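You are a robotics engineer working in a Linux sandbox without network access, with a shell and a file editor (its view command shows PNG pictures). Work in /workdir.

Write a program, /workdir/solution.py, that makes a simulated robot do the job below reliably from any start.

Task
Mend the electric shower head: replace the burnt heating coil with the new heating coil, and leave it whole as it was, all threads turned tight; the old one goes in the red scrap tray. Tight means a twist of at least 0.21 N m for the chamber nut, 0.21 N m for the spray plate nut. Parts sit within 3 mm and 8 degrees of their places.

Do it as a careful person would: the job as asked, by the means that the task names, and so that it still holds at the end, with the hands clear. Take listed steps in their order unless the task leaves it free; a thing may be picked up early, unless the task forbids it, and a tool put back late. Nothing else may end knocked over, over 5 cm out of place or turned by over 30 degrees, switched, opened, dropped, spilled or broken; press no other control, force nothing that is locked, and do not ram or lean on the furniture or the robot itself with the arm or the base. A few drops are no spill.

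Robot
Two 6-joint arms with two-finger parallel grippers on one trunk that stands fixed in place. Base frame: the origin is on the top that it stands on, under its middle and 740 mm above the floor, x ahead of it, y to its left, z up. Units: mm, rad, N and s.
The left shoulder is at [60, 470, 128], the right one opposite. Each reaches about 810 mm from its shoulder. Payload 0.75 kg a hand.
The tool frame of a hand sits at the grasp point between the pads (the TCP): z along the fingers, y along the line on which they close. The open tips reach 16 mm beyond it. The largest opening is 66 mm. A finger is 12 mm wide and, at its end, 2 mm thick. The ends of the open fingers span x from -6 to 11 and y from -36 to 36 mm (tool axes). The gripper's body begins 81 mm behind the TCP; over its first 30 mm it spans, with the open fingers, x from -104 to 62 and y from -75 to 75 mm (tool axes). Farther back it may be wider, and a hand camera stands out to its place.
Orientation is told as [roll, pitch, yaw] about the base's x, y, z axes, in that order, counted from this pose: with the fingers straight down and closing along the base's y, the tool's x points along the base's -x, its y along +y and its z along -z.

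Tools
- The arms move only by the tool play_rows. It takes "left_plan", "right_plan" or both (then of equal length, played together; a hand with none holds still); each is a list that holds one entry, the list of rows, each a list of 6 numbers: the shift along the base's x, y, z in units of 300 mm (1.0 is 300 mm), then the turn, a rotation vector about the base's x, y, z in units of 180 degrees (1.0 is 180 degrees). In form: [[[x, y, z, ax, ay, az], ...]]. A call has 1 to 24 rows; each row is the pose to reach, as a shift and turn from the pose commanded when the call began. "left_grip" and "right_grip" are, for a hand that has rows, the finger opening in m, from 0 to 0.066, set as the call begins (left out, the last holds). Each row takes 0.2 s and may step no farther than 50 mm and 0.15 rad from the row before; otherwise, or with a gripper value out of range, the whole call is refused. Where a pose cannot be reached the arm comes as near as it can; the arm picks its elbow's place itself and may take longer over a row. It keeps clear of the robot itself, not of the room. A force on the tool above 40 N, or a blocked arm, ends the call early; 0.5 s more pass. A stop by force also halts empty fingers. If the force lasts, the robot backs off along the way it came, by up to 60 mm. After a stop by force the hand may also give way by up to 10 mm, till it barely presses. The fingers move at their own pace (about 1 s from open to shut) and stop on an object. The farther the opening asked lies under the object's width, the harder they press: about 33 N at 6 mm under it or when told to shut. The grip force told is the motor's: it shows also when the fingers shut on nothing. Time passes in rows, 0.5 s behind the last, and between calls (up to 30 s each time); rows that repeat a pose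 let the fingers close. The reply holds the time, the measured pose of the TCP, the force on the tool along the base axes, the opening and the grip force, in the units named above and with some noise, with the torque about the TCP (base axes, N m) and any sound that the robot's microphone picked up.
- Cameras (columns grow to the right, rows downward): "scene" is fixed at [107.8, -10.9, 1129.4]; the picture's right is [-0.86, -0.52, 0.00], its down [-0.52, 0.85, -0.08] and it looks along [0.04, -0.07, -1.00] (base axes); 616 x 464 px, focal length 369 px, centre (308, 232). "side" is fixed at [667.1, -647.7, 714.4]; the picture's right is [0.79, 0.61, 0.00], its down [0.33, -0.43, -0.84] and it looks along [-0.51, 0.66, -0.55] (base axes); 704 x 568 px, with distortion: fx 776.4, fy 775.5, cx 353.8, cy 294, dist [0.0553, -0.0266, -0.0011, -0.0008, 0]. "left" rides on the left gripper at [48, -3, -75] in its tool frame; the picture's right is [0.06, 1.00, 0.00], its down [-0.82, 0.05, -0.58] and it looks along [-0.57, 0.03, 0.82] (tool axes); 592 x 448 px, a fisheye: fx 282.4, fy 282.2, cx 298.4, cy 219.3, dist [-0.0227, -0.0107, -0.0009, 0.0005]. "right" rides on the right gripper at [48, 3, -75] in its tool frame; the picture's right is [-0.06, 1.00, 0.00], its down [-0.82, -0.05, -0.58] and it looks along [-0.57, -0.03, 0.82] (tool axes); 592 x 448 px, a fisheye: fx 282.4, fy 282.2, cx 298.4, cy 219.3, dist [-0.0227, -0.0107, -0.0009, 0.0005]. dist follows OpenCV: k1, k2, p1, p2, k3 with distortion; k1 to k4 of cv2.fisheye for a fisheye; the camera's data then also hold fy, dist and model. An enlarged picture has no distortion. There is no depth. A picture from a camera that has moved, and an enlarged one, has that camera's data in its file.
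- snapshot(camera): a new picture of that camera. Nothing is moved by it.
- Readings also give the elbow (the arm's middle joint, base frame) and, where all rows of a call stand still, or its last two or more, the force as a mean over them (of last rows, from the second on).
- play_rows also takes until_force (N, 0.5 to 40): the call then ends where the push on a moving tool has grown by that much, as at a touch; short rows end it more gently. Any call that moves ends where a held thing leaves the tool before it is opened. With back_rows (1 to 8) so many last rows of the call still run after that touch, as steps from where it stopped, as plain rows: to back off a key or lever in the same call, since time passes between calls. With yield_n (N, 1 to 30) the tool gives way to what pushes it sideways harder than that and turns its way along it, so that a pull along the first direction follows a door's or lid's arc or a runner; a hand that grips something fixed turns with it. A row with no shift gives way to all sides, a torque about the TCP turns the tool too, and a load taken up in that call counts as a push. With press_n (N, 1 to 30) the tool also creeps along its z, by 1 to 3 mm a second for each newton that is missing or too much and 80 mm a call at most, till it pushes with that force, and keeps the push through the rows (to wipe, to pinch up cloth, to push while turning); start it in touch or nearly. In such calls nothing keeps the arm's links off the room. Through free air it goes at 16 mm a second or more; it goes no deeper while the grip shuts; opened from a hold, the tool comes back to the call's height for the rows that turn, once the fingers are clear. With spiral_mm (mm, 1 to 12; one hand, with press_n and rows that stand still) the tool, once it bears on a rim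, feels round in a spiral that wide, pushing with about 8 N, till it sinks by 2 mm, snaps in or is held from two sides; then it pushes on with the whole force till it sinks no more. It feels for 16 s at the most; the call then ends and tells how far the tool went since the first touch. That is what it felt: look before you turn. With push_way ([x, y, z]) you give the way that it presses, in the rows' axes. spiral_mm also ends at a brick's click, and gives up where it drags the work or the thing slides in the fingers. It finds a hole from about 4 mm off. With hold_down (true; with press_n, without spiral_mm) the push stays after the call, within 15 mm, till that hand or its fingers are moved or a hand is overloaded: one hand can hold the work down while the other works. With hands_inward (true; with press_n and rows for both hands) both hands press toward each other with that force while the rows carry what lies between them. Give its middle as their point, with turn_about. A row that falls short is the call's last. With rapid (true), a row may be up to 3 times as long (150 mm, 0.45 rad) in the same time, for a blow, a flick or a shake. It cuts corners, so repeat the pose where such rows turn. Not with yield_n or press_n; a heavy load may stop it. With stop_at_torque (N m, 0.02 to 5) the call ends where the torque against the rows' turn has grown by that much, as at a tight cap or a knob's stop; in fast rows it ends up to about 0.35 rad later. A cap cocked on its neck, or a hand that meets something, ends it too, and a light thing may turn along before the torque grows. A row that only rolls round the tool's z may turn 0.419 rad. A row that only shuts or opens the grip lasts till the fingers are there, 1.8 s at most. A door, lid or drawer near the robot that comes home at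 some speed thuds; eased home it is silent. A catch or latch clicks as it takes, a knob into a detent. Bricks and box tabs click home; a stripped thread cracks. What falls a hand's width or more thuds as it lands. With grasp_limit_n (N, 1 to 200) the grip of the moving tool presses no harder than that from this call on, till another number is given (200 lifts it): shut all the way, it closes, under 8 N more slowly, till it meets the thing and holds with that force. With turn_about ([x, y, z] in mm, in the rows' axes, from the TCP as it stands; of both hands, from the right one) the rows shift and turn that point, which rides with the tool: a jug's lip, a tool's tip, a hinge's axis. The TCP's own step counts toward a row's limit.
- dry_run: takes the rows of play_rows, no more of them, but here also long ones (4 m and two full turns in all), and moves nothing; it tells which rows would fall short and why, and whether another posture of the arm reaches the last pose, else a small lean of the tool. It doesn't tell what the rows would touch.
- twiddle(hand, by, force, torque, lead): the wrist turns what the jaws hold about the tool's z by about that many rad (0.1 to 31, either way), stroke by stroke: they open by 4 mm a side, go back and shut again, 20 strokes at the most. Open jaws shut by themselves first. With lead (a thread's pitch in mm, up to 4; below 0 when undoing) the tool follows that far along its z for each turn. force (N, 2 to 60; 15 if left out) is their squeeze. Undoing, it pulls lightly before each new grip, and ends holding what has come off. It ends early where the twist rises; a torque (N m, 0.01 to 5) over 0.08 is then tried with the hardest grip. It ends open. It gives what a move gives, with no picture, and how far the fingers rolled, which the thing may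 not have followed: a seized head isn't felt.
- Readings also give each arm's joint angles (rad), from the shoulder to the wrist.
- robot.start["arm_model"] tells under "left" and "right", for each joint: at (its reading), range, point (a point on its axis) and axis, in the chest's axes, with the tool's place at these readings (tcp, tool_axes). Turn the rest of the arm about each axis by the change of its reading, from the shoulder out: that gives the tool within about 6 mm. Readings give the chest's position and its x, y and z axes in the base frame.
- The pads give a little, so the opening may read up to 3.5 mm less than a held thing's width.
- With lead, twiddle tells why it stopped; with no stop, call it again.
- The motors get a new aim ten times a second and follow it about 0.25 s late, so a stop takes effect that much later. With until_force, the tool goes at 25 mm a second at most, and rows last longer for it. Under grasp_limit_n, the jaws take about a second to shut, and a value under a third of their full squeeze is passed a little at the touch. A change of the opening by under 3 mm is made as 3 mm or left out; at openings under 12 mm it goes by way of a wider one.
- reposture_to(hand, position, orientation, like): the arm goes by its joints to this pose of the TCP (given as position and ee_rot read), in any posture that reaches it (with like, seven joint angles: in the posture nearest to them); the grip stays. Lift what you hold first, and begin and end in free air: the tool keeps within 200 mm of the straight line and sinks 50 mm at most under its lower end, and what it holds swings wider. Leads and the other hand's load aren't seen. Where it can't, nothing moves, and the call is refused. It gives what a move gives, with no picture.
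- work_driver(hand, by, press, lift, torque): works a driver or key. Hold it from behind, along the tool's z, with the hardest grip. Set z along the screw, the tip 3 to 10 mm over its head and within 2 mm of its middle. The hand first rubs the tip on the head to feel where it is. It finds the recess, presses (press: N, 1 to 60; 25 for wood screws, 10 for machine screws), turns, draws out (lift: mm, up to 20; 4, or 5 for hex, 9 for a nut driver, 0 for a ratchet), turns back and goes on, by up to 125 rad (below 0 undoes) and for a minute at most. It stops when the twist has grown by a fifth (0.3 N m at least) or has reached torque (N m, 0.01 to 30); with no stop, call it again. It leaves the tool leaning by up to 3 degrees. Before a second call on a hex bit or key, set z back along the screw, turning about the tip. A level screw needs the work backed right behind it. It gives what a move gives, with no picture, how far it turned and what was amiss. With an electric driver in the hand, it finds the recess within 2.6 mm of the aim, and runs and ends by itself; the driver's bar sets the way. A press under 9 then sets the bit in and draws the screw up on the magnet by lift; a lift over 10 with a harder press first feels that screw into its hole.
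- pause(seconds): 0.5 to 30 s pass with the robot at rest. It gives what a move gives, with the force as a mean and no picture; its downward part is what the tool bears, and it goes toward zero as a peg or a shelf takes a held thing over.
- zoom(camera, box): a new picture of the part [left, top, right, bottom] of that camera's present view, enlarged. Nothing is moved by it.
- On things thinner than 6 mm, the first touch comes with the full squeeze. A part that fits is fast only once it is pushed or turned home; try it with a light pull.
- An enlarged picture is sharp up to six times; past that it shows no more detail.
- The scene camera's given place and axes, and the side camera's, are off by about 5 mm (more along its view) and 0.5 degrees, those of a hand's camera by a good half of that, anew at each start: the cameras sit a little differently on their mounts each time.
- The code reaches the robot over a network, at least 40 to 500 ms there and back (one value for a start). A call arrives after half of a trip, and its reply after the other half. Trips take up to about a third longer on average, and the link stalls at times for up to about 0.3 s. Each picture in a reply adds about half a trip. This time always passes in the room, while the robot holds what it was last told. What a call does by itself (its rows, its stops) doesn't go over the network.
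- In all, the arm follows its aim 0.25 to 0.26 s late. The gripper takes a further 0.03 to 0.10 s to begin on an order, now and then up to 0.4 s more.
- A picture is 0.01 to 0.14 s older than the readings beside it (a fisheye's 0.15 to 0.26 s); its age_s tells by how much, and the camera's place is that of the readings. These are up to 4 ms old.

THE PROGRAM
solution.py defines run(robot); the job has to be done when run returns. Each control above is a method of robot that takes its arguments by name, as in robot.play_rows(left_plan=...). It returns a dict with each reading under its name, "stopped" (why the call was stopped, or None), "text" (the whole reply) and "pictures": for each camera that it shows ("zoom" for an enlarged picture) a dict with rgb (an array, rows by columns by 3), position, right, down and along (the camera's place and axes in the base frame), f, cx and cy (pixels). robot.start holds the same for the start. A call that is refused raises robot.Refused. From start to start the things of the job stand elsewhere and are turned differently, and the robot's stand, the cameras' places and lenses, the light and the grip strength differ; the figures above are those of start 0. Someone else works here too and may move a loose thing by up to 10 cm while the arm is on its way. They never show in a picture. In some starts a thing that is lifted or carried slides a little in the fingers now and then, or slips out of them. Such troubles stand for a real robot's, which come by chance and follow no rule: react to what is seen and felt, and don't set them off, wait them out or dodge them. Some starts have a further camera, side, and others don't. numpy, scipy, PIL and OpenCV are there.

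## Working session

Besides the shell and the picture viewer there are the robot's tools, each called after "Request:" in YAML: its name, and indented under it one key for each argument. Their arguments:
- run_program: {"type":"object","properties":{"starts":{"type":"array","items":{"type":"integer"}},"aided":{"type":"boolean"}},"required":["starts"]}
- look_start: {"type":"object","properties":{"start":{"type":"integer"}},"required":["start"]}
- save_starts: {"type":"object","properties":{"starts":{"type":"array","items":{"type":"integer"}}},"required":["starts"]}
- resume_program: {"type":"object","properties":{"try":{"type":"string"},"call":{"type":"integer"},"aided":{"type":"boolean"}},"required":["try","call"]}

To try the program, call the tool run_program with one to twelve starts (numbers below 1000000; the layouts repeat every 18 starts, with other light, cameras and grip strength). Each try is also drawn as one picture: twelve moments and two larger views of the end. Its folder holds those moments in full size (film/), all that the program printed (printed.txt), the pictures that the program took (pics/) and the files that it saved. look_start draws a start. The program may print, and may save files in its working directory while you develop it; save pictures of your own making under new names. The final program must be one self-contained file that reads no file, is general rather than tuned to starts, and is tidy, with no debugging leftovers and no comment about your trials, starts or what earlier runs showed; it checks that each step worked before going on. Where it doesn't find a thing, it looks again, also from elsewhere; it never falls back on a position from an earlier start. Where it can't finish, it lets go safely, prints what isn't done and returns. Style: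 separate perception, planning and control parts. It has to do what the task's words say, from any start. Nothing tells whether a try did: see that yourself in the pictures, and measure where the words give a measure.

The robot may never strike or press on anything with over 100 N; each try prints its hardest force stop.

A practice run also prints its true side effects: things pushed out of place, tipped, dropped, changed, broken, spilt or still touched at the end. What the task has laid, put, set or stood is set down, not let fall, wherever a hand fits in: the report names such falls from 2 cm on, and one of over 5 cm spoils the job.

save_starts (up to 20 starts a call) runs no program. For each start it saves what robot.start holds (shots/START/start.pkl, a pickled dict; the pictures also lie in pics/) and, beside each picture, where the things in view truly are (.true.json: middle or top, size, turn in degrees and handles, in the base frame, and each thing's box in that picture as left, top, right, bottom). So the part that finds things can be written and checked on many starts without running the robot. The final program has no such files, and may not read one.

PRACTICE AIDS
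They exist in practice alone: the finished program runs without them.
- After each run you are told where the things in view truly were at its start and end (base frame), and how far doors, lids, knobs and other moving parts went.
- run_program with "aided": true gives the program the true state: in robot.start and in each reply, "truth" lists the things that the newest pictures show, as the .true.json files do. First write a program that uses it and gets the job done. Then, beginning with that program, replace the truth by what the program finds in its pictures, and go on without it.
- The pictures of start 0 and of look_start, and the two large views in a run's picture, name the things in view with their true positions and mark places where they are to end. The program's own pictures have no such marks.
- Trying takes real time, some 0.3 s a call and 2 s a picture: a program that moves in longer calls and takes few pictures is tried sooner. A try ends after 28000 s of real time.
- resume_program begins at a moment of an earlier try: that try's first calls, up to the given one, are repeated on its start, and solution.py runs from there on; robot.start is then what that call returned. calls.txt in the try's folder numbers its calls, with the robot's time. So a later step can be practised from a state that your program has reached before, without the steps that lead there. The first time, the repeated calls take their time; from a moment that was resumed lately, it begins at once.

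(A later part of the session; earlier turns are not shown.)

```bash
cd /workdir; cat src/30_calibration* src/40_planning* src/50_arm*
```

```text
class Calibration:
    """How an arm truly stands: joint offsets, shift of its foot, and its camera's seat on the hand."""

    SPREAD = np.r_[0.03, 0.008, 0.008, 0.05, 0.05, 0.04, [2.5] * 3, [0.006] * 3, [3.0] * 3]

    def __init__(self, kinematics, mount):
        self.kinematics, self.told_mount = kinematics, mount
        self.errors = np.zeros(15)

    @property
    def mount(self):
        return Pose(self.told_mount.p + self.errors[12:], turn(self.errors[9:12]) @ self.told_mount.R)

    def tool(self, q):
        """The tool's true pose at these readings."""
        return self.kinematics.forward(q + self.errors[:6]).shifted(self.errors[6:9])

    def joints(self, tool, seed):
        """The readings at which the tool truly has this pose, or None."""
        q = self.kinematics.inverse(tool.shifted(-self.errors[6:9]), seed + self.errors[:6])
        return None if q is None else q - self.errors[:6]

    def fit(self, sightings, plate, doubt):
        """Fit the errors to sightings (readings, view, holes, pixels) of the level spray plate, whose place is known
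        to within some doubt. Gives the plate's pose and the worst view's misfit in mm."""

        def plate_at(x):
            return upright(plate.p[:2] + x[15:17], PLATE.top, plate.yaw + x[17])

        def misfits(x):
            self.errors = x[:15]
            for q, view, points, pixels in sightings:
                local = ((self.tool(q) * self.mount).inverse() * plate_at(x)).apply(points)
                yield (view.project_local(local) - pixels).ravel() * norm(local.mean(0)) / view.focal[0]

        spread = np.r_[self.SPREAD, doubt, doubt, 0.3]
        best = least_squares(lambda x: np.concatenate([0.5 * x / spread, *misfits(x)]),
                             np.r_[self.errors, 0, 0, 0], x_scale=spread, max_nfev=20).x
        return plate_at(best), max(float(np.sqrt(np.mean(miss ** 2))) for miss in misfits(best))


# =============================================================================
# Planning: where things go, and how the hands stand to them
# =============================================================================

BENCH_MIDDLE, BENCH_HALF = np.array([150.0, 0.0, 0.0]), 420.0
POLE_RADIUS = 22.0  # the robot's camera pole, at the origin
HAND_BALLS, HAND_BALL_RADIUS = np.array([[0, -50, -96], [0, 50, -96], [-82, 0, -115], [48, 0, -75]]), 32.0
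HAND_UNDERSIDE = np.array([*product((-30, 30), range(-75, 76, 25), [-81]), *product((-112, -85), (-25, 0, 25), [-96]),
                           (60, -14, -63), (60, 14, -63), (0, -60, -45), (0, 60, -45), (0, -38, 16), (0, 38, 16)])
HEAD_DRUMS = ((0, 60, 105), (0, 19, 130), (73, 16, 43), (93, 16, 43))  # how far along the pipe, radius and top
SIGHT_HEIGHT, TRAVEL_HEIGHT = 168.0, 190.0

# Back from the stud, height, roll, pitch and sideways lean of each look that calibrates an arm
SURVEY_STANCES = ((20, 190, 0, 0, 0), (0, 170, 2.2, 0, 0), (0, 170, -2.2, 0, 0), (0, 175, 0, 0.3, 0),
                  (20, 175, 0, -0.2, 0), (0, 175, 0, 0, 0.3), (0, 175, 0, 0, -0.2))


class Bench:
    """A map of where the table top is bare."""

    STEP = 4.0

    def __init__(self):
        self.points = square(BENCH_HALF, self.STEP) + BENCH_MIDDLE
        self.bare = np.zeros(self.points.shape[:2], bool)

    def take_in(self, view):
        seen_steeply = radii(self.points - view.pose.p) < 0.65 * view.pose.p[2]
        self.bare |= bare_table(view, self.points, self.STEP) & seen_steeply

    def _at(self, layer, points):
        cells = np.moveaxis((points - self.points[0, 0])[..., 1::-1], -1, 0) / self.STEP
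        return ndimage.map_coordinates(layer.astype(float), cells, order=0)

    def _widest_gap(self, point, distance):
        """The widest sector round a point, in degrees, that has no bare table within a distance."""
        spokes = np.array([circle(radius, 0, 72) for radius in range(30, distance + 1, 10)]) + point
        bare = np.nonzero(self._at(self.bare, spokes).sum(0) >= 2)[0] * 5
        return np.diff(bare, append=bare[0] + 360).max() if len(bare) else 360

    def surrounds(self, point):
        """Whether bare table lies on all sides of a point, as it doesn't for the floor or the leaflet's pictures."""
        return self._widest_gap(point, 160) < 140

    def bears(self, point):
        """Whether a point is on the table, be it at its very edge."""
        return self.surrounds(point) or self._widest_gap(point, 60) < 215

    def _depth_in(self, layer):
        return ndimage.distance_transform_edt(np.pad(layer, 1))[1:-1, 1:-1] * self.STEP

    def free_spot(self, arm, radius, near, head, obstacles, span):
        """A bare spot in easy reach, clear of the head and the obstacles (point, radius). It lies well inside the
        table's edges if it can, and where the hand, which spans so far sideways, keeps off all that may be tall."""
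        room = self._depth_in(self.bare)
        low_ground = self._depth_in(ndimage.binary_fill_holes(self.bare) & (radii(self.points - head) > BODY.radius))
        offsets = self.points - at_height(arm.shoulder, 0)
        reach = radii(offsets)
        outward = offsets / np.maximum(reach, 1)[..., None]
        free = (room > radius + 12) & (reach > 190) & (reach < 430) & (radii(self.points) > 180)
        for point, size in ((head, 95), *obstacles):
            free &= radii(self.points - point) > max(radius, 40) + max(size, 40) + 12
        cost = radii(self.points - near) + 2 * np.maximum(60 - low_ground, 0)
        sideways = np.arange(80, span + 1, 55)
        for ahead, aside in ((110, 0), *((0, aside) for aside in (*sideways, *-sideways))):
            under_hand = self.points + ahead * outward + aside * np.cross(UP, outward)
            for layer, weight in ((room, 1), (low_ground, 2)):
                cost += weight * np.maximum(30 - self._at(layer, under_hand), 0)
        require(free.any(), "there is no free spot on the table")
        return self.points[free][cost[free].argmin()]


def pole_gap(tool):
    return radii(tool.apply(HAND_BALLS)).min() - POLE_RADIUS - HAND_BALL_RADIUS


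def head_gap(tool, head):
    points = (head.inverse() * tool).apply(HAND_UNDERSIDE)
    return min(np.maximum(radii(points - [along, 0, 0]) - radius, points[:, 2] - top).min()
               for along, radius, top in HEAD_DRUMS)


def passing_height(part):
    """The TCP's height at which a held part passes over the stud."""
    return STUD_TIP + part.height + part.hold + 14


def viewpoint(arm, point, z):
    """The hand upright at a height, as near over a point as the pole and the arm's length let it."""
    point = heading(bearing(point)) * max(radii(point), 150)
    reach = np.clip(radii(point - arm.shoulder), 150, np.sqrt(588 ** 2 - (max(z, TRAVEL_HEIGHT) + 72) ** 2))
    return arm.over(arm.shoulder + reach * heading(arm.facing(point)), z)


def survey_stance(arm, stud, back, z, pitch, lean):
    outward = heading(arm.facing(stud))
    place = viewpoint(arm, stud - back * outward, max(z, 220)).p
    away_from_pole = -np.sign(arm.shoulder[1])
    return Pose(at_height(place, z), turn(outward * lean * away_from_pole) @ arm.over(place, z, pitch=pitch).R)


def work_site(home, holder):
    """Where the head (stud and pipe) is to stand: between the arms, with its pipe toward the one that holds it."""
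    stud = np.array([np.clip(home.p[0], 160, 195), -10 * np.sign(holder.shoulder[1]), 0])
    return upright(stud, 0, holder.facing(stud) + np.pi)


def holder_lane(site):
    """The ground (point, radius) that the holding hand needs, from the head to its wrist."""
    return [(site.p, 95), *((site.apply([along, across, 0]), 45) for along in (115, 165) for across in (-35, 35))]


def pipe_grip(arm, head):
    return arm.over(head.apply([96, 0, 0]), PIPE_HEIGHT + 6, pitch=np.radians(60))


def stud_grip(arm, head):
    return arm.over(head.p - 6 * heading(arm.facing(head.p)), STUD_TIP - 11, pitch=np.radians(82))


def plan_arc(shoulder, start, goal):
    """Poses from start to goal that swing about the shoulder at the shorter reach of the two."""
    inner = min((start, goal), key=lambda pose: radii(pose.p - shoulder))
    first, last, own = (bearing(pose.p - shoulder) for pose in (start, goal, inner))
    if abs(last - first) < 0.15:
        return [goal]
    swings = [Pose(shoulder, turn(UP * (facing - own))) * Pose(-shoulder)
              for facing in np.linspace(first, last, 2 + int(abs(last - first) / 0.25))]
    arc = [swing * inner for swing in swings]
    return arc if inner is goal else [*arc[1:], goal]


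def plan_carry(arm, start, goal, z):
    """Tool poses that take the head by its middle round the pole, and turn it on the way."""
    twist, sweep = wrap(goal.yaw - start.yaw), wrap(bearing(goal.p) - bearing(start.p))
    even_roll = (arm.facing(goal.p) - arm.facing(start.p) - twist) / 2

    def way(roll):
        return [Pose(at_height(heading(bearing(start.p) + share * sweep)
                               * ((1 - share) * radii(start.p) + share * radii(goal.p)), z),
                     turn(UP * twist * share) @ arm.over(start.p, z, roll).R) for share in np.linspace(0, 1, 7)]

    return max((way(even_roll + extra) for extra in (0, 0.4, -0.4, 0.8, -0.8)),
               key=lambda poses: min(25, *map(pole_gap, poses)))


def way_to(grip, distance=32):
    """The last stretch to a tool pose, along the fingers."""
    return grip.shifted(-distance * grip.axis), grip


def plan_grips(arm, part, place):
    """Tool poses that hold a part by its top, the handiest first."""
    for roll in (0, 0.8, -0.8, 1.6, -1.6):
        yield Pose(place.apply(UP * part.hold), turn_onto(UP, place.axis) @ arm.over(place.p, 0, roll).R)


def plan_grips_beside(arm, part, place, head):
    """Tool poses that hold a part on the table and keep off the head: straight ones, then ones that lean away."""
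    for lean, grip in product((0, 0.15, 0.3), plan_grips(arm, part, place)):
        hinge = grip.R[:, 1] * np.sign(grip.R[:, 1] @ np.cross(UP, place.p - head.p))
        leaning = Pose(place.p, turn(lean * hinge)) * grip.shifted(-place.p)
        if head_gap(leaning, head) > 3:
            yield leaning


def plan_coil_turns(arm, coil, spot):
    """Grips on the new coil, each with the tool's axes that leave it upright at a spot, or a stage nearer to that.
    A lying coil is first laid across the arm; from there the hand can tip it up by leaning over sideways."""
    if coil.tilt < 0.8:
        yield from ((grip, arm.over(spot, 0).R) for grip in plan_grips(arm, NEW_COIL, coil))
        return
    middle = coil.apply([0, 0, -0.42 * NEW_COIL.height]) + 3 * UP
    outward = heading(arm.facing(middle))
    lengthwise = unit(at_height(coil.axis, 0)) if coil.tilt < 2.7 else np.cross(UP, outward)
    hinge = np.cross(lengthwise, UP)
    if abs(hinge @ outward) > 0.93 and (radii(middle - spot) < 40 or coil.tilt >= 2.7):
        across = tool_axes(bearing(-lengthwise))
        yield Pose(middle, turn(-0.78 * hinge) @ across), turn(0.64 * hinge) @ across
    roll = wrap(bearing(lengthwise) - bearing(outward), np.pi)
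    for askew, lean in product((0, 0.2, 0.45), (0, 0.3, -0.3, 0.55, -0.55)):  # the fingers straighten it as they shut
        leaning = Pose(np.zeros(3), turn([0, lean, 0]))
        yield (arm.over(middle, middle[2], roll - np.clip(roll, -askew, askew)) * leaning,
               (arm.over(spot, 0, np.copysign(np.pi / 2, roll)) * leaning).R)


def plan_coil_moves(arm, coil, spot):
    """Pairs of tool poses at which to take the new coil and to set it down, the handiest first."""
    for grip, axes in plan_coil_turns(arm, coil, spot):
        lowest = (Pose(np.zeros(3), axes) * grip.inverse() * coil).apply(COIL_FLANGES)[:, 2].min()
        yield grip, Pose(at_height(spot, -lowest), axes)


# =============================================================================
# Control: one arm
# =============================================================================

OPEN, FULL_SQUEEZE = 66.0, 200.0
LATTICE = np.mgrid[-1:1:13j, -1:1:13j, -1:1:13j].reshape(3, -1).T


class Arm:
    """Moves a hand to true poses, allowing for the calibration and for the joints' friction."""

    # Reading less aim of each joint after it has moved forward, and backward; refined as the arm works.
    SLACK = np.array([[-2, 4, 4, -2, -6, -2], [2, 21, 18, 2, 1, 2]]) / 1000
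    SLACK_DRIFT = np.array([18, 25, 20, 10, 12, 12]) / 1000
    STIFFNESS = np.array([43, 175, 175, 10, 37, 9]) * 1e3  # N mm / rad
    REST = 4  # rows that the joints need to creep to their place

    def __init__(self, robot, side):
        start = robot.start
        self.robot, self.side = robot, side
        self.kinematics = Kinematics(start["arm_model"][side], np.array(start["chest position"]))
        self.shoulder = self.kinematics.points[1]
        self.lens = View(start["pictures"][side])
        self.calibration = Calibration(self.kinematics, self.kinematics.home.inverse() * self.lens.pose)
        self.slack, self.heard = self.SLACK.copy(), ""
        self.load = self.grasp = None  # the part in the hand, and its pose in the tool's frame
        self.other = None
        self._read(start)
        self.aim, self.aim_exact = self.q - self.slack.mean(0), False

    def _ask(self, control, **arguments):
        try:
            return getattr(self.robot, control)(**arguments)
        except self.robot.Refused as refusal:
            raise Trouble(f"the robot refuses: {refusal}") from refusal

    def _read(self, reply):
        roll, pitch, yaw = reply[self.side + "_ee_rot"]
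        told = Pose(reply[self.side + "_position"],
                    turn([0, 0, yaw]) @ turn([0, pitch, 0]) @ turn([roll, 0, 0]) @ FINGERS_DOWN)
        self.q = self._joints_at(told, self.kinematics.angles(reply[self.side + "_joint angles"]))
        self.width = reply[self.side + "_width"]
        self.twist = float(np.dot(reply[self.side + "_ft_torque"], told.axis))
        self.stopped = reply.get("stopped") or ("out of reach" if "out of reach" in reply.get("text", "") else "")
        self.heard += str(reply.get("heard", ""))

    def _joints_at(self, told, seed):
        q = self.kinematics.inverse(told, seed)
        return q if q is not None and np.abs(q - seed).max() < 0.08 else seed

    # --- poses

    @property
    def pose(self):
        return self.calibration.tool(self.q)

    @property
    def pitch(self):
        return angle_between(self.pose.axis, -UP)

    def facing(self, point):
        """The yaw at which the hand faces away from its shoulder."""
        return bearing(point - self.shoulder)

    def over(self, point, z, roll=0.0, pitch=0.0):
        """The hand over a point, facing away from its shoulder, then rolled anticlockwise from above."""
        return Pose(at_height(point, z), tool_axes(self.facing(point), pitch, -roll))

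    def plumb(self, point):
        """The hand at a point, fingers straight down, and rolled as it is now."""
        return Pose(point, turn_onto(self.pose.axis, -UP) @ self.pose.R)

    def posture(self, goal, wrist):
        """Joint readings for a pose, with the wrist bent down (1) or up (-1)."""
        q = self.calibration.joints(goal, np.array([self.facing(goal.p), -0.2, 2.0, 0, 0.9 * wrist, 0]))
        require(self.kinematics.allows(q) and abs(q[3]) < 1.5, f"the {self.side} hand can't reach {goal.p.round()}")
        return q

    # --- pictures

    def look(self, box=None):
        """A picture of the hand's camera, or of a part of it enlarged, with the camera's true pose."""
        if box is None:
            view = View(self._ask("snapshot", camera=self.side)["pictures"][self.side])
        else:
            view = View(self._ask("zoom", camera=self.side, box=box)["pictures"]["zoom"])
        self.q = self._joints_at(view.pose * self.calibration.told_mount.inverse(), self.q)
        view.pose = self.pose * self.calibration.mount
        return view

    def look_at(self, centre, radius):
        """An enlarged picture of a ball."""
        self.lens.pose = self.pose * self.calibration.mount
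        return self.look(self.lens.box_round(centre, radius))

    def sight(self, part, guess, reach, rise=0.0, tilt=0.005):
        return find_part(self.look_at(guess.p, part.radius + reach + 8), part, guess, reach, rise, tilt)

    def sight_load(self):
        """Note how the held part sits in the fingers; tells whether it was seen."""
        held = self.sight(self.load, self.pose * self.grasp, 7, 4, 0.01)
        if held:
            self.grasp = self.pose.inverse() * held
        return bool(held)

    # --- rows

    def _in_rows(self, aims):
        """The aims, with more between them where a step is too long for one row."""
        rows = []
        for before, after in zip([self.aim, *aims], aims):
            here, there = self.kinematics.forward(before), self.kinematics.forward(after)
            longest_turn = 0.41 if np.array_equal(before[:5], after[:5]) else 0.14
            count = max(norm(there.p - here.p) / 45, norm(turn_vector(there.R @ here.R.T)) / longest_turn, 1)
            rows += list(np.linspace(before, after, int(np.ceil(count)) + 1)[1:])
        return rows

    def _as_plan(self, aims):
        origin = self.kinematics.forward(self.aim)
        rows = [np.r_[(pose.p - origin.p) / 300, turn_vector(pose.R @ origin.R.T) / np.pi].tolist()
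                for pose in map(self.kinematics.forward, aims)]
        return {self.side + "_plan": [rows]}

    def can_reach(self, *way):
        """Whether the hand can go through these poses, and a little round the last, without meeting the robot."""
        aims = [self.q]
        for pose in (*way, *map(way[-1].shifted, circle(7, -3, 6))):
            aims.append(self.calibration.joints(pose, aims[-1]))
            if not self.kinematics.allows(aims[-1]):
                return False
        return "fall short" not in self._ask("dry_run", **self._as_plan(aims[1:]))["text"]

    def play(self, aims, grip=None, **options):
        """Play joint aims as rows; tells whether all of them ran."""
        aims = self._in_rows(aims)
        if grip is not None:
            options[self.side + "_grip"] = float(np.clip(grip, 0, OPEN)) / 1000
        for first in range(0, len(aims), 24):
            batch = aims[first:first + 24]
            self._read(self._ask("play_rows", **self._as_plan(batch), **options))
            if self.stopped:
                self.aim = self.q - self.slack.mean(0) if "torque" in self.stopped else self.q
                self.aim_exact = False
                return False
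            self.aim = batch[-1]
        return True

    def restate_aim(self):
        """Give the aim as a pose of its own: rows count from the last command, which a stop leaves unknown."""
        pose = self.kinematics.forward(self.aim)
        R = pose.R @ FINGERS_DOWN
        angles = np.array([np.arctan2(R[2, 1], R[2, 2]), -np.arcsin(R[2, 0]), np.arctan2(R[1, 0], R[0, 0])])
        self.aim_exact = True
        with suppress(Trouble):
            self._read(self._ask("reposture_to", hand=self.side, position=pose.p.tolist(), orientation=angles.tolist(),
                                 like=np.insert(self.aim * self.kinematics.signs, 2, 0).tolist()))

    def _learn_slack(self, ways, origin):
        """Take in how far the joints trail after they were driven forward (1), backward (-1) or not (0).
        What is known of the other way holds only near the same posture."""
        trail, (low, high) = self.q - self.aim, self.slack
        near = np.abs(self.q - origin)[:3].max() < 0.12
        least, most = np.outer((0.6, 2.2) if near else (1, 1), self.SLACK[1] - self.SLACK[0])
        low = np.where(ways > 0, trail, np.clip(low, trail - most, trail - least * (ways < 0)))
        high = np.where(ways < 0, trail, np.clip(high, trail + least * (ways > 0), trail + most))
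        self.slack = np.clip([low, high], self.SLACK - self.SLACK_DRIFT, self.SLACK + self.SLACK_DRIFT)

    # --- moves

    def _follow(self, path, grip=None, rest=False, touching=False):
        """Run along joint readings, each joint's aim leading it by its slack."""
        trail, aims = path[0] - self.aim, []
        for before, after in zip(path, path[1:]):
            trail = np.clip(trail - 6 * (after - before), *self.slack)
            aims.append(after - trail)
        done = self.play(aims + aims[-1:] * (self.REST * rest), grip)
        require(done or touching, f"the {self.side} hand was stopped: {self.stopped}")
        if rest and not touching:
            ways = (trail <= self.slack[0]) * 1 - (trail >= self.slack[1])
            self._learn_slack(np.where(np.abs(path[-1] - path[max(-4, -len(path))]) > 0.006, ways, 0), path[0])

    def move(self, *poses, pace=25.0, **options):
        """Go along straight lines through the poses, pace mm a row."""
        origin, path = self.pose, [self.q]
        for goal in poses:
            swing = norm(turn_vector(goal.R @ origin.R.T))
            count = int(np.ceil(max(norm(goal.p - origin.p) / pace, swing / min(0.11, pace / 80), 1)))
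            for k in range(1, count + 1):
                q = self.calibration.joints(origin.towards(goal, k / count), path[-1])
                require(self.kinematics.allows(q, -0.04) and np.abs(q - path[-1]).max() < 0.6,
                        f"the {self.side} hand can't reach {goal.p.round()}")
                path.append(q)
            origin = goal
        self._follow(path, **options)

    def swing(self, q):
        """Go by the joints to these readings."""
        here, there = self.pose, self.calibration.tool(q)
        step = 1 / max(norm(there.p - here.p) / 28, norm(turn_vector(there.R @ here.R.T)) / 0.1,
                       np.abs(q - self.q)[:5].max() / 0.11, 1)
        straight_wrist = self.q[4] / (self.q[4] - q[4]) if self.q[4] * q[4] < 0 else 0  # no row may end there
        shares = [0, *np.arange((straight_wrist + step / 2) % step, 1, step), 1]
        self._follow([self.q + share * (q - self.q) for share in shares])

    def roll(self, to, step=0.4, wait=0, hold=0, **options):
        """Turn the last joint alone to an aim, with so many still rows before and after."""
        count = max(1, int(np.ceil(abs(to - self.aim[5]) / step)))
        angles = [*[self.aim[5]] * wait, *np.linspace(self.aim[5], to, count + 1)[1:], *[to] * hold]
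        return self.play([np.r_[self.aim[:5], angle] for angle in angles], **options)

    def nudge(self, goal, point=np.zeros(3), height_weight=0.5, touching=False):
        """A small, exact step of a point of the tool. The aim is only shifted: the arm takes turns inexactly."""
        pose, jacobian = self.kinematics.jacobian(self.q + self.calibration.errors[:6])
        levers = jacobian[:3] + np.cross(jacobian[3:].T, pose.R @ point).T
        per_shift = np.linalg.inv(jacobian)[:, :3]
        miss = goal.apply(point) - self.pose.apply(point)
        lean = turn_vector(turn_onto(pose.axis, goal.axis))
        across_tool = np.eye(3) - np.outer(pose.axis, pose.axis)
        shift = miss
        for spread in (9.0, 3.0, 1.0, 0.3):
            shifts = shift + spread * LATTICE
            aims = self.aim + shifts @ per_shift.T
            steps = np.clip(self.q, aims + self.slack[0], aims + self.slack[1]) - self.q
            cost = ((((steps @ levers.T - miss) * [1, 1, height_weight]) ** 2).sum(1)
                    + (((steps @ jacobian[3:].T @ across_tool - lean) * 20) ** 2).sum(1) + 1e-3 * (shifts ** 2).sum(1))
            shift = shifts[cost.argmin()]
        aim = self._joints_at(self.kinematics.forward(self.aim).shifted(shift), self.aim + per_shift @ shift)
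        before = self.q
        require(self.play([aim] * (1 + self.REST)), f"the {self.side} hand was stopped: {self.stopped}")
        if not touching:
            self._learn_slack(np.where(np.abs(self.q - before) > 0.002, np.sign(self.q - before), 0), before)

    def settle(self, goal, across=0.8, height=1.3, tries=5, point=np.zeros(3)):
        """Correct the pose until a point of the tool is where the goal has it, or nearly."""
        for _ in range(tries):
            miss = goal.apply(point) - self.pose.apply(point)
            if norm(miss) > 8 or angle_between(self.pose.axis, goal.axis) > 0.025:
                self.move(goal, pace=8, rest=True)
            elif radii(miss) > across or abs(miss[2]) > height:
                self.nudge(goal, point, across / height)
            else:
                break

    def reach(self, *way, **tolerances):
        """Go the last short way to a pose, exactly."""
        self.move(*way, pace=8, rest=True)
        self.settle(way[-1], **tolerances)
        require(norm(way[-1].p - self.pose.p) < 5, f"something is in the {self.side} hand's way")

    def rise(self, z, pace=12):
        if self.pose.p[2] < z - 4:
            self.move(Pose(at_height(self.pose.p, z), self.pose.R), pace=pace)

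    def travel(self, goal, top=TRAVEL_HEIGHT):
        """Go up to a height, across, and down to the goal. An empty hand opens on the way."""
        turned = norm(turn_vector(goal.R @ self.pose.R.T)) > 0.1
        if norm(goal.p - self.pose.p) < 4 and not turned and self.aim_exact:
            return
        if radii(goal.p - self.pose.p) < 25 and not turned:
            top = goal.p[2]
        self.rise(top)
        if not self.aim_exact:
            self.restate_aim()
        if abs(self.aim[5]) > 1.7:
            self.roll(0)
        above = Pose(at_height(goal.p, max(top, goal.p[2])), goal.R)
        descends = above.p[2] > goal.p[2] + 1
        self.move(*plan_arc(self.shoulder, self.pose, above), pace=30, rest=not descends,
                  grip=None if self.load else OPEN)
        if descends:
            self.move(goal, pace=12, rest=True)

    def _folded(self, facing):
        return self.over(self.shoulder + 240 * heading(facing), 320)

    def retire(self, facing):
        """Draw the arm back and up, out of the way, to face one way."""
        if self.q[4] < 0.15:
            present = self.facing(self.pose.p)
            self.swing(self.posture(self.over(self.pose.p - 20 * heading(present), self.pose.p[2] + 72,
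                                              pitch=self.pitch), -1))
            self.swing(self.posture(self._folded(present), 1))
        self.travel(self._folded(facing))

    def make_room(self):
        """Have the other arm let go and draw back."""
        self.other.let_go()
        self.other.retire(0)

    def reach_from_side(self, goal):
        """Go to a pose with the fingers raised well forward, which takes the wrist over to its other side."""
        facing = self.facing(goal.p)
        self.retire(facing)
        self.swing(self.posture(goal.shifted(72 * UP - 20 * heading(facing)), -1))
        self.move(goal.shifted(28 * UP), pace=12, rest=True)
        self.reach(goal, across=1.5, height=2, tries=3)

    def bear_down(self, force, start=None):
        """Press straight down (pull up, if negative) with about this force, from these readings."""
        q = self.q if start is None else start
        aim = q - self.slack.mean(0) - self.kinematics.jacobian(q)[1][2] * force / self.STIFFNESS
        aim[[0, 3, 5]] = self.aim[[0, 3, 5]]
        count = 2 + int(norm(self.kinematics.forward(aim).p - self.kinematics.forward(self.aim).p) / 10)
        return self.play([*np.linspace(self.aim, aim, count + 1)[1:], aim])

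    def lower(self, z):
        """Go straight down to a height, or until something is in the way."""
        start = self.pose
        for height in np.linspace(start.p[2], z, 2 + int(max(start.p[2] - z, 0) / 8))[1:]:
            self.move(Pose(at_height(start.p, height), start.R), pace=4, touching=True)
            if self.stopped or self.pose.p[2] > height + 8:
                break

    # --- fingers

    def grip(self, opening, **options):
        """Set the fingers' opening with the hand at rest."""
        self.play([self.aim], opening, **options)
        for _ in range(4):
            before = self.width
            if abs(before - opening) < 1.5:
                break
            self.play([self.aim] * 2)
            if abs(self.width - before) < 0.3:
                break

    def holds(self, width):
        return abs(self.width - width) < min(5.5, width / 2)

    def clasp(self, width, squeeze=FULL_SQUEEZE):
        self.grip(0, grasp_limit_n=float(squeeze))
        require(self.holds(width), f"the {self.side} hand has missed its grip")

    def take(self, part, place, way):
        """Go a way of tool poses, and grip a part that has this pose."""
        self.reach(*way)
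        self.clasp(part.width, part.squeeze)
        self.load, self.grasp = part, self.pose.inverse() * place

    def check_load(self):
        require(self.holds(self.load.width), f"the {self.load.name} has slipped out")

    def let_go(self):
        self.load = None
        if self.width < OPEN - 2:
            self.grip(OPEN)
```

```bash
cd /workdir; cat src/60_lookout*
```

```text
# =============================================================================
# Control: looking for things, and keeping track of them
# =============================================================================

TILES, TILE_REACH = np.vstack([np.zeros(3), circle(90, 0, 6)]), 55.0  # small grounds that make up a wider one
WIDE_TILES = 7 ** 0.5 * TILES @ turn(UP * 0.333)  # and such wider ones that make up the table


class Missing(Trouble):
    """A part isn't where it was left, nor near there."""

    def __init__(self, part):
        super().__init__(f"the {part.name} isn't to be seen")
        self.part = part


class Lookout:
    """Takes the cameras to where they show a thing, and notes what they have shown."""

    def __init__(self, robot, arms):
        self.robot, self.arms = robot, arms
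        self.scene, self.bench = View(robot.start["pictures"]["scene"]), Bench()
        self.head = None  # at the stud's foot, with x along the pipe
        self.tray = None
        self.places = {}  # the pose of each part that is not on the stud

    def nearest_arm(self, point):
        return min(self.arms, key=lambda arm: radii(point - arm.shoulder))

    def obstacles(self, but):
        return [(self.tray.p, 85), *((place.p, part.radius) for part, place in self.places.items() if part is not but)]

    # --- from afar

    def scene_view(self):
        for arm in self.arms:
            arm.retire(0)
        view = View(self.robot.snapshot(camera="scene")["pictures"]["scene"])
        self.bench = Bench()
        self.bench.take_in(view)
        return view

    def hand_views(self, arm):
        for share in (0.45, 0.75, 1.05):
            arm.retire(share * arm.facing(BENCH_MIDDLE))
            view = arm.look()
            self.bench.take_in(view)
            yield view
        arm.retire(0)

    def wide_views(self):
        """Views of the whole table, one after another for as long as more are wanted."""
        yield self.scene_view()
        for arm in self.arms:
            yield from self.hand_views(arm)

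    def views_round(self, arm, point):
        """Views of a place from both sides, past what the hand holds, and then wide ones."""
        aside = np.cross(UP, heading(arm.facing(point)))
        for side in sorted((aside, -aside), key=lambda way: radii(point + way - arm.pose.p)):
            arm.travel(viewpoint(arm, point + 140 * side, 200))
            yield arm.look()
        yield from self.wide_views()

    def seek_tray(self, views):
        for view in views:
            tray = find_tray(view, BENCH_MIDDLE, BENCH_HALF)
            if tray:
                self.tray = tray
                return
        raise Trouble("the scrap tray isn't to be seen")

    def note_lost(self, part, point):
        """A part has left the hand at a point: it is to be sought on the stud, or on the table below."""
        self.places.pop(part, None)
        if radii(point - self.head.p) > 30:
            self.places[part] = upright(point, part.height)

    def in_tray(self, part):
        return part in self.places and all(np.abs(self.tray.inverse().apply(self.places[part].p)[:2]) < [52, 37])

    # --- the head

    def calibrate(self, arm, doubt):
        """Look at the spray plate from several stances, and fit the arm's errors; tells whether they fit."""
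        arm.calibration.errors = np.zeros(15)
        anchor = plate = upright(self.head.p, PLATE.top)
        sightings, misfit = [], np.inf
        for back, z, roll, pitch, lean in SURVEY_STANCES:
            arm.travel(survey_stance(arm, plate.p, back, z, pitch, lean), top=0)
            if roll:
                arm.roll(roll, hold=2)
            view = arm.look()
            found = match_holes(view, PLATE.holes, plate, 25 if sightings else 50)
            if found:
                anchor = anchor if sightings else upright(anchor.p, PLATE.top, found[0].yaw)
                sightings.append((arm.q, view, *found[1:]))
                plate, misfit = arm.calibration.fit(sightings, anchor, doubt)
            elif not sightings:
                break
        if len(sightings) < 5 or misfit > 0.7:
            arm.calibration.errors = np.zeros(15)
            return False
        self.head = upright(plate.p, 0, self.head.yaw)
        return True

    def seek_head(self):
        """Find the head on the table; gives the arm that is nearest to it, calibrated."""
        for view in self.wide_views():
            for place in filter(self.bench.surrounds, find_heads(view, BENCH_MIDDLE, BENCH_HALF - 40)):
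                self.head = upright(place, 0, find_pipe([view], place) or 0.0)
                arm = self.nearest_arm(place)
                if self.calibrate(arm, doubt=10):
                    return arm
                arm.retire(0)
        raise Trouble("the shower head isn't to be seen")

    def _note_head(self, view, point, reach):
        """Find the widest part of the head that lies open to view, so far round a point."""
        for part in (PLATE, BOWL, BODY):
            found = find_part(view, part, upright(point, part.top), reach)
            if found:
                self.head = upright(view.levelled(found.p, part.top), 0, self.head.yaw)
                return True
        return False

    def sight_head(self, arm):
        """Note where the head stands and which way its pipe points."""
        for spin in (0, 0, 2.1, -2.1):
            beside = self.head.p + 45 * heading(self.head.yaw + spin) + 10 * heading(arm.facing(self.head.p))
            arm.travel(viewpoint(arm, beside, 210))
            grounds = [(self.head.p, 25), *((tile, TILE_REACH) for tile in self.head.p + TILES)]
            if any(self._note_head(arm.look_at(at_height(point, 80), reach + 70), point, reach)
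                   for point, reach in grounds):
                pipe = find_pipe([arm.look()], self.head.p)
                if pipe is not None:
                    self.head = upright(self.head.p, 0, pipe)
                    return
        raise Trouble("the shower head isn't to be seen")

    def sight_stud(self, arm):
        """Note from close by where the stud is; gives the view."""
        for _ in range(2):
            arm.travel(arm.over(self.head.p, SIGHT_HEIGHT))
            view = arm.look_at(at_height(self.head.p, 90), 68)
            if self._note_head(view, self.head.p, 12):
                tip = find_tip(view, at_height(self.head.p, STUD_TIP))
                self.head = self.head if tip is None else upright(tip, 0, self.head.yaw)
                return view
            self.sight_head(arm)
        raise Trouble("the stud isn't to be seen")

    # --- the parts

    def hover(self, arm, point, z):
        """Bring a hand over a place on the table: at this height, or higher if the head is near."""
        arm.travel(viewpoint(arm, point, SIGHT_HEIGHT if radii(point - self.head.p) < 120 else z))

    @staticmethod
    def _rolled_views(arm, centre, radius, rolls=(1.2, -1.2)):
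        for roll in rolls:
            arm.roll(roll, hold=2)
            yield arm.look_at(centre, radius)

    def sight_on_stud(self, arm, part):
        """The pose of a part that is near its seat, or is caught on the stud's step; or None."""
        tops = sorted({part.top + 2, max(part.top + 2, STUD_STEP + part.mouth)})
        for view in chain([self.sight_stud(arm)], self._rolled_views(arm, at_height(self.head.p, 90), 68)):
            for top in tops:
                found = find_part(view, part, upright(self.head.p, top), 6, 4)
                if found:
                    self.places.pop(part, None)
                    return found
        return None

    def _on_table(self, part, sightings):
        """Those sightings that are on the table, and not of another part."""
        others = [place for other, place in self.places.items() if other is not part]
        return [found for found in filter(None, sightings)
                if self.bench.bears(found.p) and all(radii(found.p - place.p) > 25 for place in others)]

    def _scan_by_hand(self, arm, part, point):
        """What looks like a part round a point, to a hand's camera."""
        arm.travel(viewpoint(arm, point + 40 * heading(arm.facing(point)), 200))
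        return self._on_table(part, [arm.sight(part, upright(tile, part.height), TILE_REACH, 4)
                                     for tile in point + TILES])

    def _scan_from_above(self, part, point):
        """What looks like a part round a point, to the scene camera."""
        box = self.scene.box_round(point, 150 + part.radius)
        view = View(self.robot.zoom(camera="scene", box=box)["pictures"]["zoom"])
        return self._on_table(part, [find_part(view, part, upright(tile, part.height), TILE_REACH)
                                     for tile in point + TILES])

    def _confirm(self, arm, part, guess):
        """Look closely at where a part may stand; gives its pose, or None. Two views have to agree on a new place."""
        self.hover(arm, guess.p, max(85, guess.p[2] + part.hold + 45))
        expected, radius = [self.places[part]] if part in self.places else [], part.radius + 26
        for view in chain([arm.look_at(guess.p, radius)], self._rolled_views(arm, guess.p, radius)):
            found = find_part(view, part, upright(guess.p, guess.p[2]), 18, 4)
            if found and radii(found.p - self.head.p) > BODY.radius:
                if any(norm(found.p - place.p) < 6 for place in expected):
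                    self.places[part] = found
                    return found
                expected.append(found)
        return None

    def _guesses_near(self, arm, part):
        if part in self.places:
            yield self.places[part]
        for guess in self._scan_by_hand(arm, part, self.places.get(part, self.head).p):
            if self.nearest_arm(guess.p) is arm:
                yield guess

    def sight_on_table(self, arm, part):
        """The pose of a part that stands upright off the head, where it was left or near there; or None."""
        return next(filter(None, (self._confirm(arm, part, guess) for guess in self._guesses_near(arm, part))), None)

    def locate(self, arm, part):
        """The pose of a part, on the stud or off it; it is sought first where it was left."""
        searches = [self.sight_on_stud, self.sight_on_table]
        for search in reversed(searches) if part in self.places else searches:
            found = search(arm, part)
            if found:
                return found
        raise Missing(part)

    def _guesses_anywhere(self, part):
        yield from [guess for point in self.head.p + WIDE_TILES for guess in self._scan_from_above(part, point)]
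        for point in filter(self.bench.surrounds, self.places.get(part, self.head).p + circle(150, 0, 5)):
            arm = self.nearest_arm(point)
            arm.make_room()
            yield from self._scan_by_hand(arm, part, point)

    def search_table(self, part):
        """Seek a part all over the table, with both hands free; gives the arm that is over it."""
        for guess in self._guesses_anywhere(part):
            arm = self.nearest_arm(guess.p)
            arm.make_room()
            with suppress(Trouble):
                if self._confirm(arm, part, guess):
                    return arm
        raise Trouble("it is nowhere to be seen")

    def _new_coil_guesses(self):
        if NEW_COIL in self.places:
            yield self.places[NEW_COIL].apply([0, 0, -NEW_COIL.height / 2])
        seen_before = []
        for view in self.wide_views():
            places = find_places(view, NEW_COIL, BENCH_MIDDLE, BENCH_HALF)
            for place in places:
                in_reach = 120 < radii(place - self.nearest_arm(place).shoulder) < 500
                on_table = self.bench.surrounds(place) or any(radii(place - other) < 20 for other in seen_before)
                if in_reach and on_table and radii(place - self.head.p) > 70:
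                    yield place
            seen_before += places

    def examine_new_coil(self):
        """Find the new coil on the table, standing or not; gives the arm that is over it."""
        for place in self._new_coil_guesses():
            arm = self.nearest_arm(place)
            arm.make_room()
            self.hover(arm, place, 120)
            views = list(self._rolled_views(arm, place, 60, (0.9, -0.9)))
            arm.roll(0)
            coil = fit_coil(views, place)
            if coil:
                self.places[NEW_COIL] = coil
                return arm
            arm.retire(0)
        raise Trouble("the new coil isn't to be seen")
```

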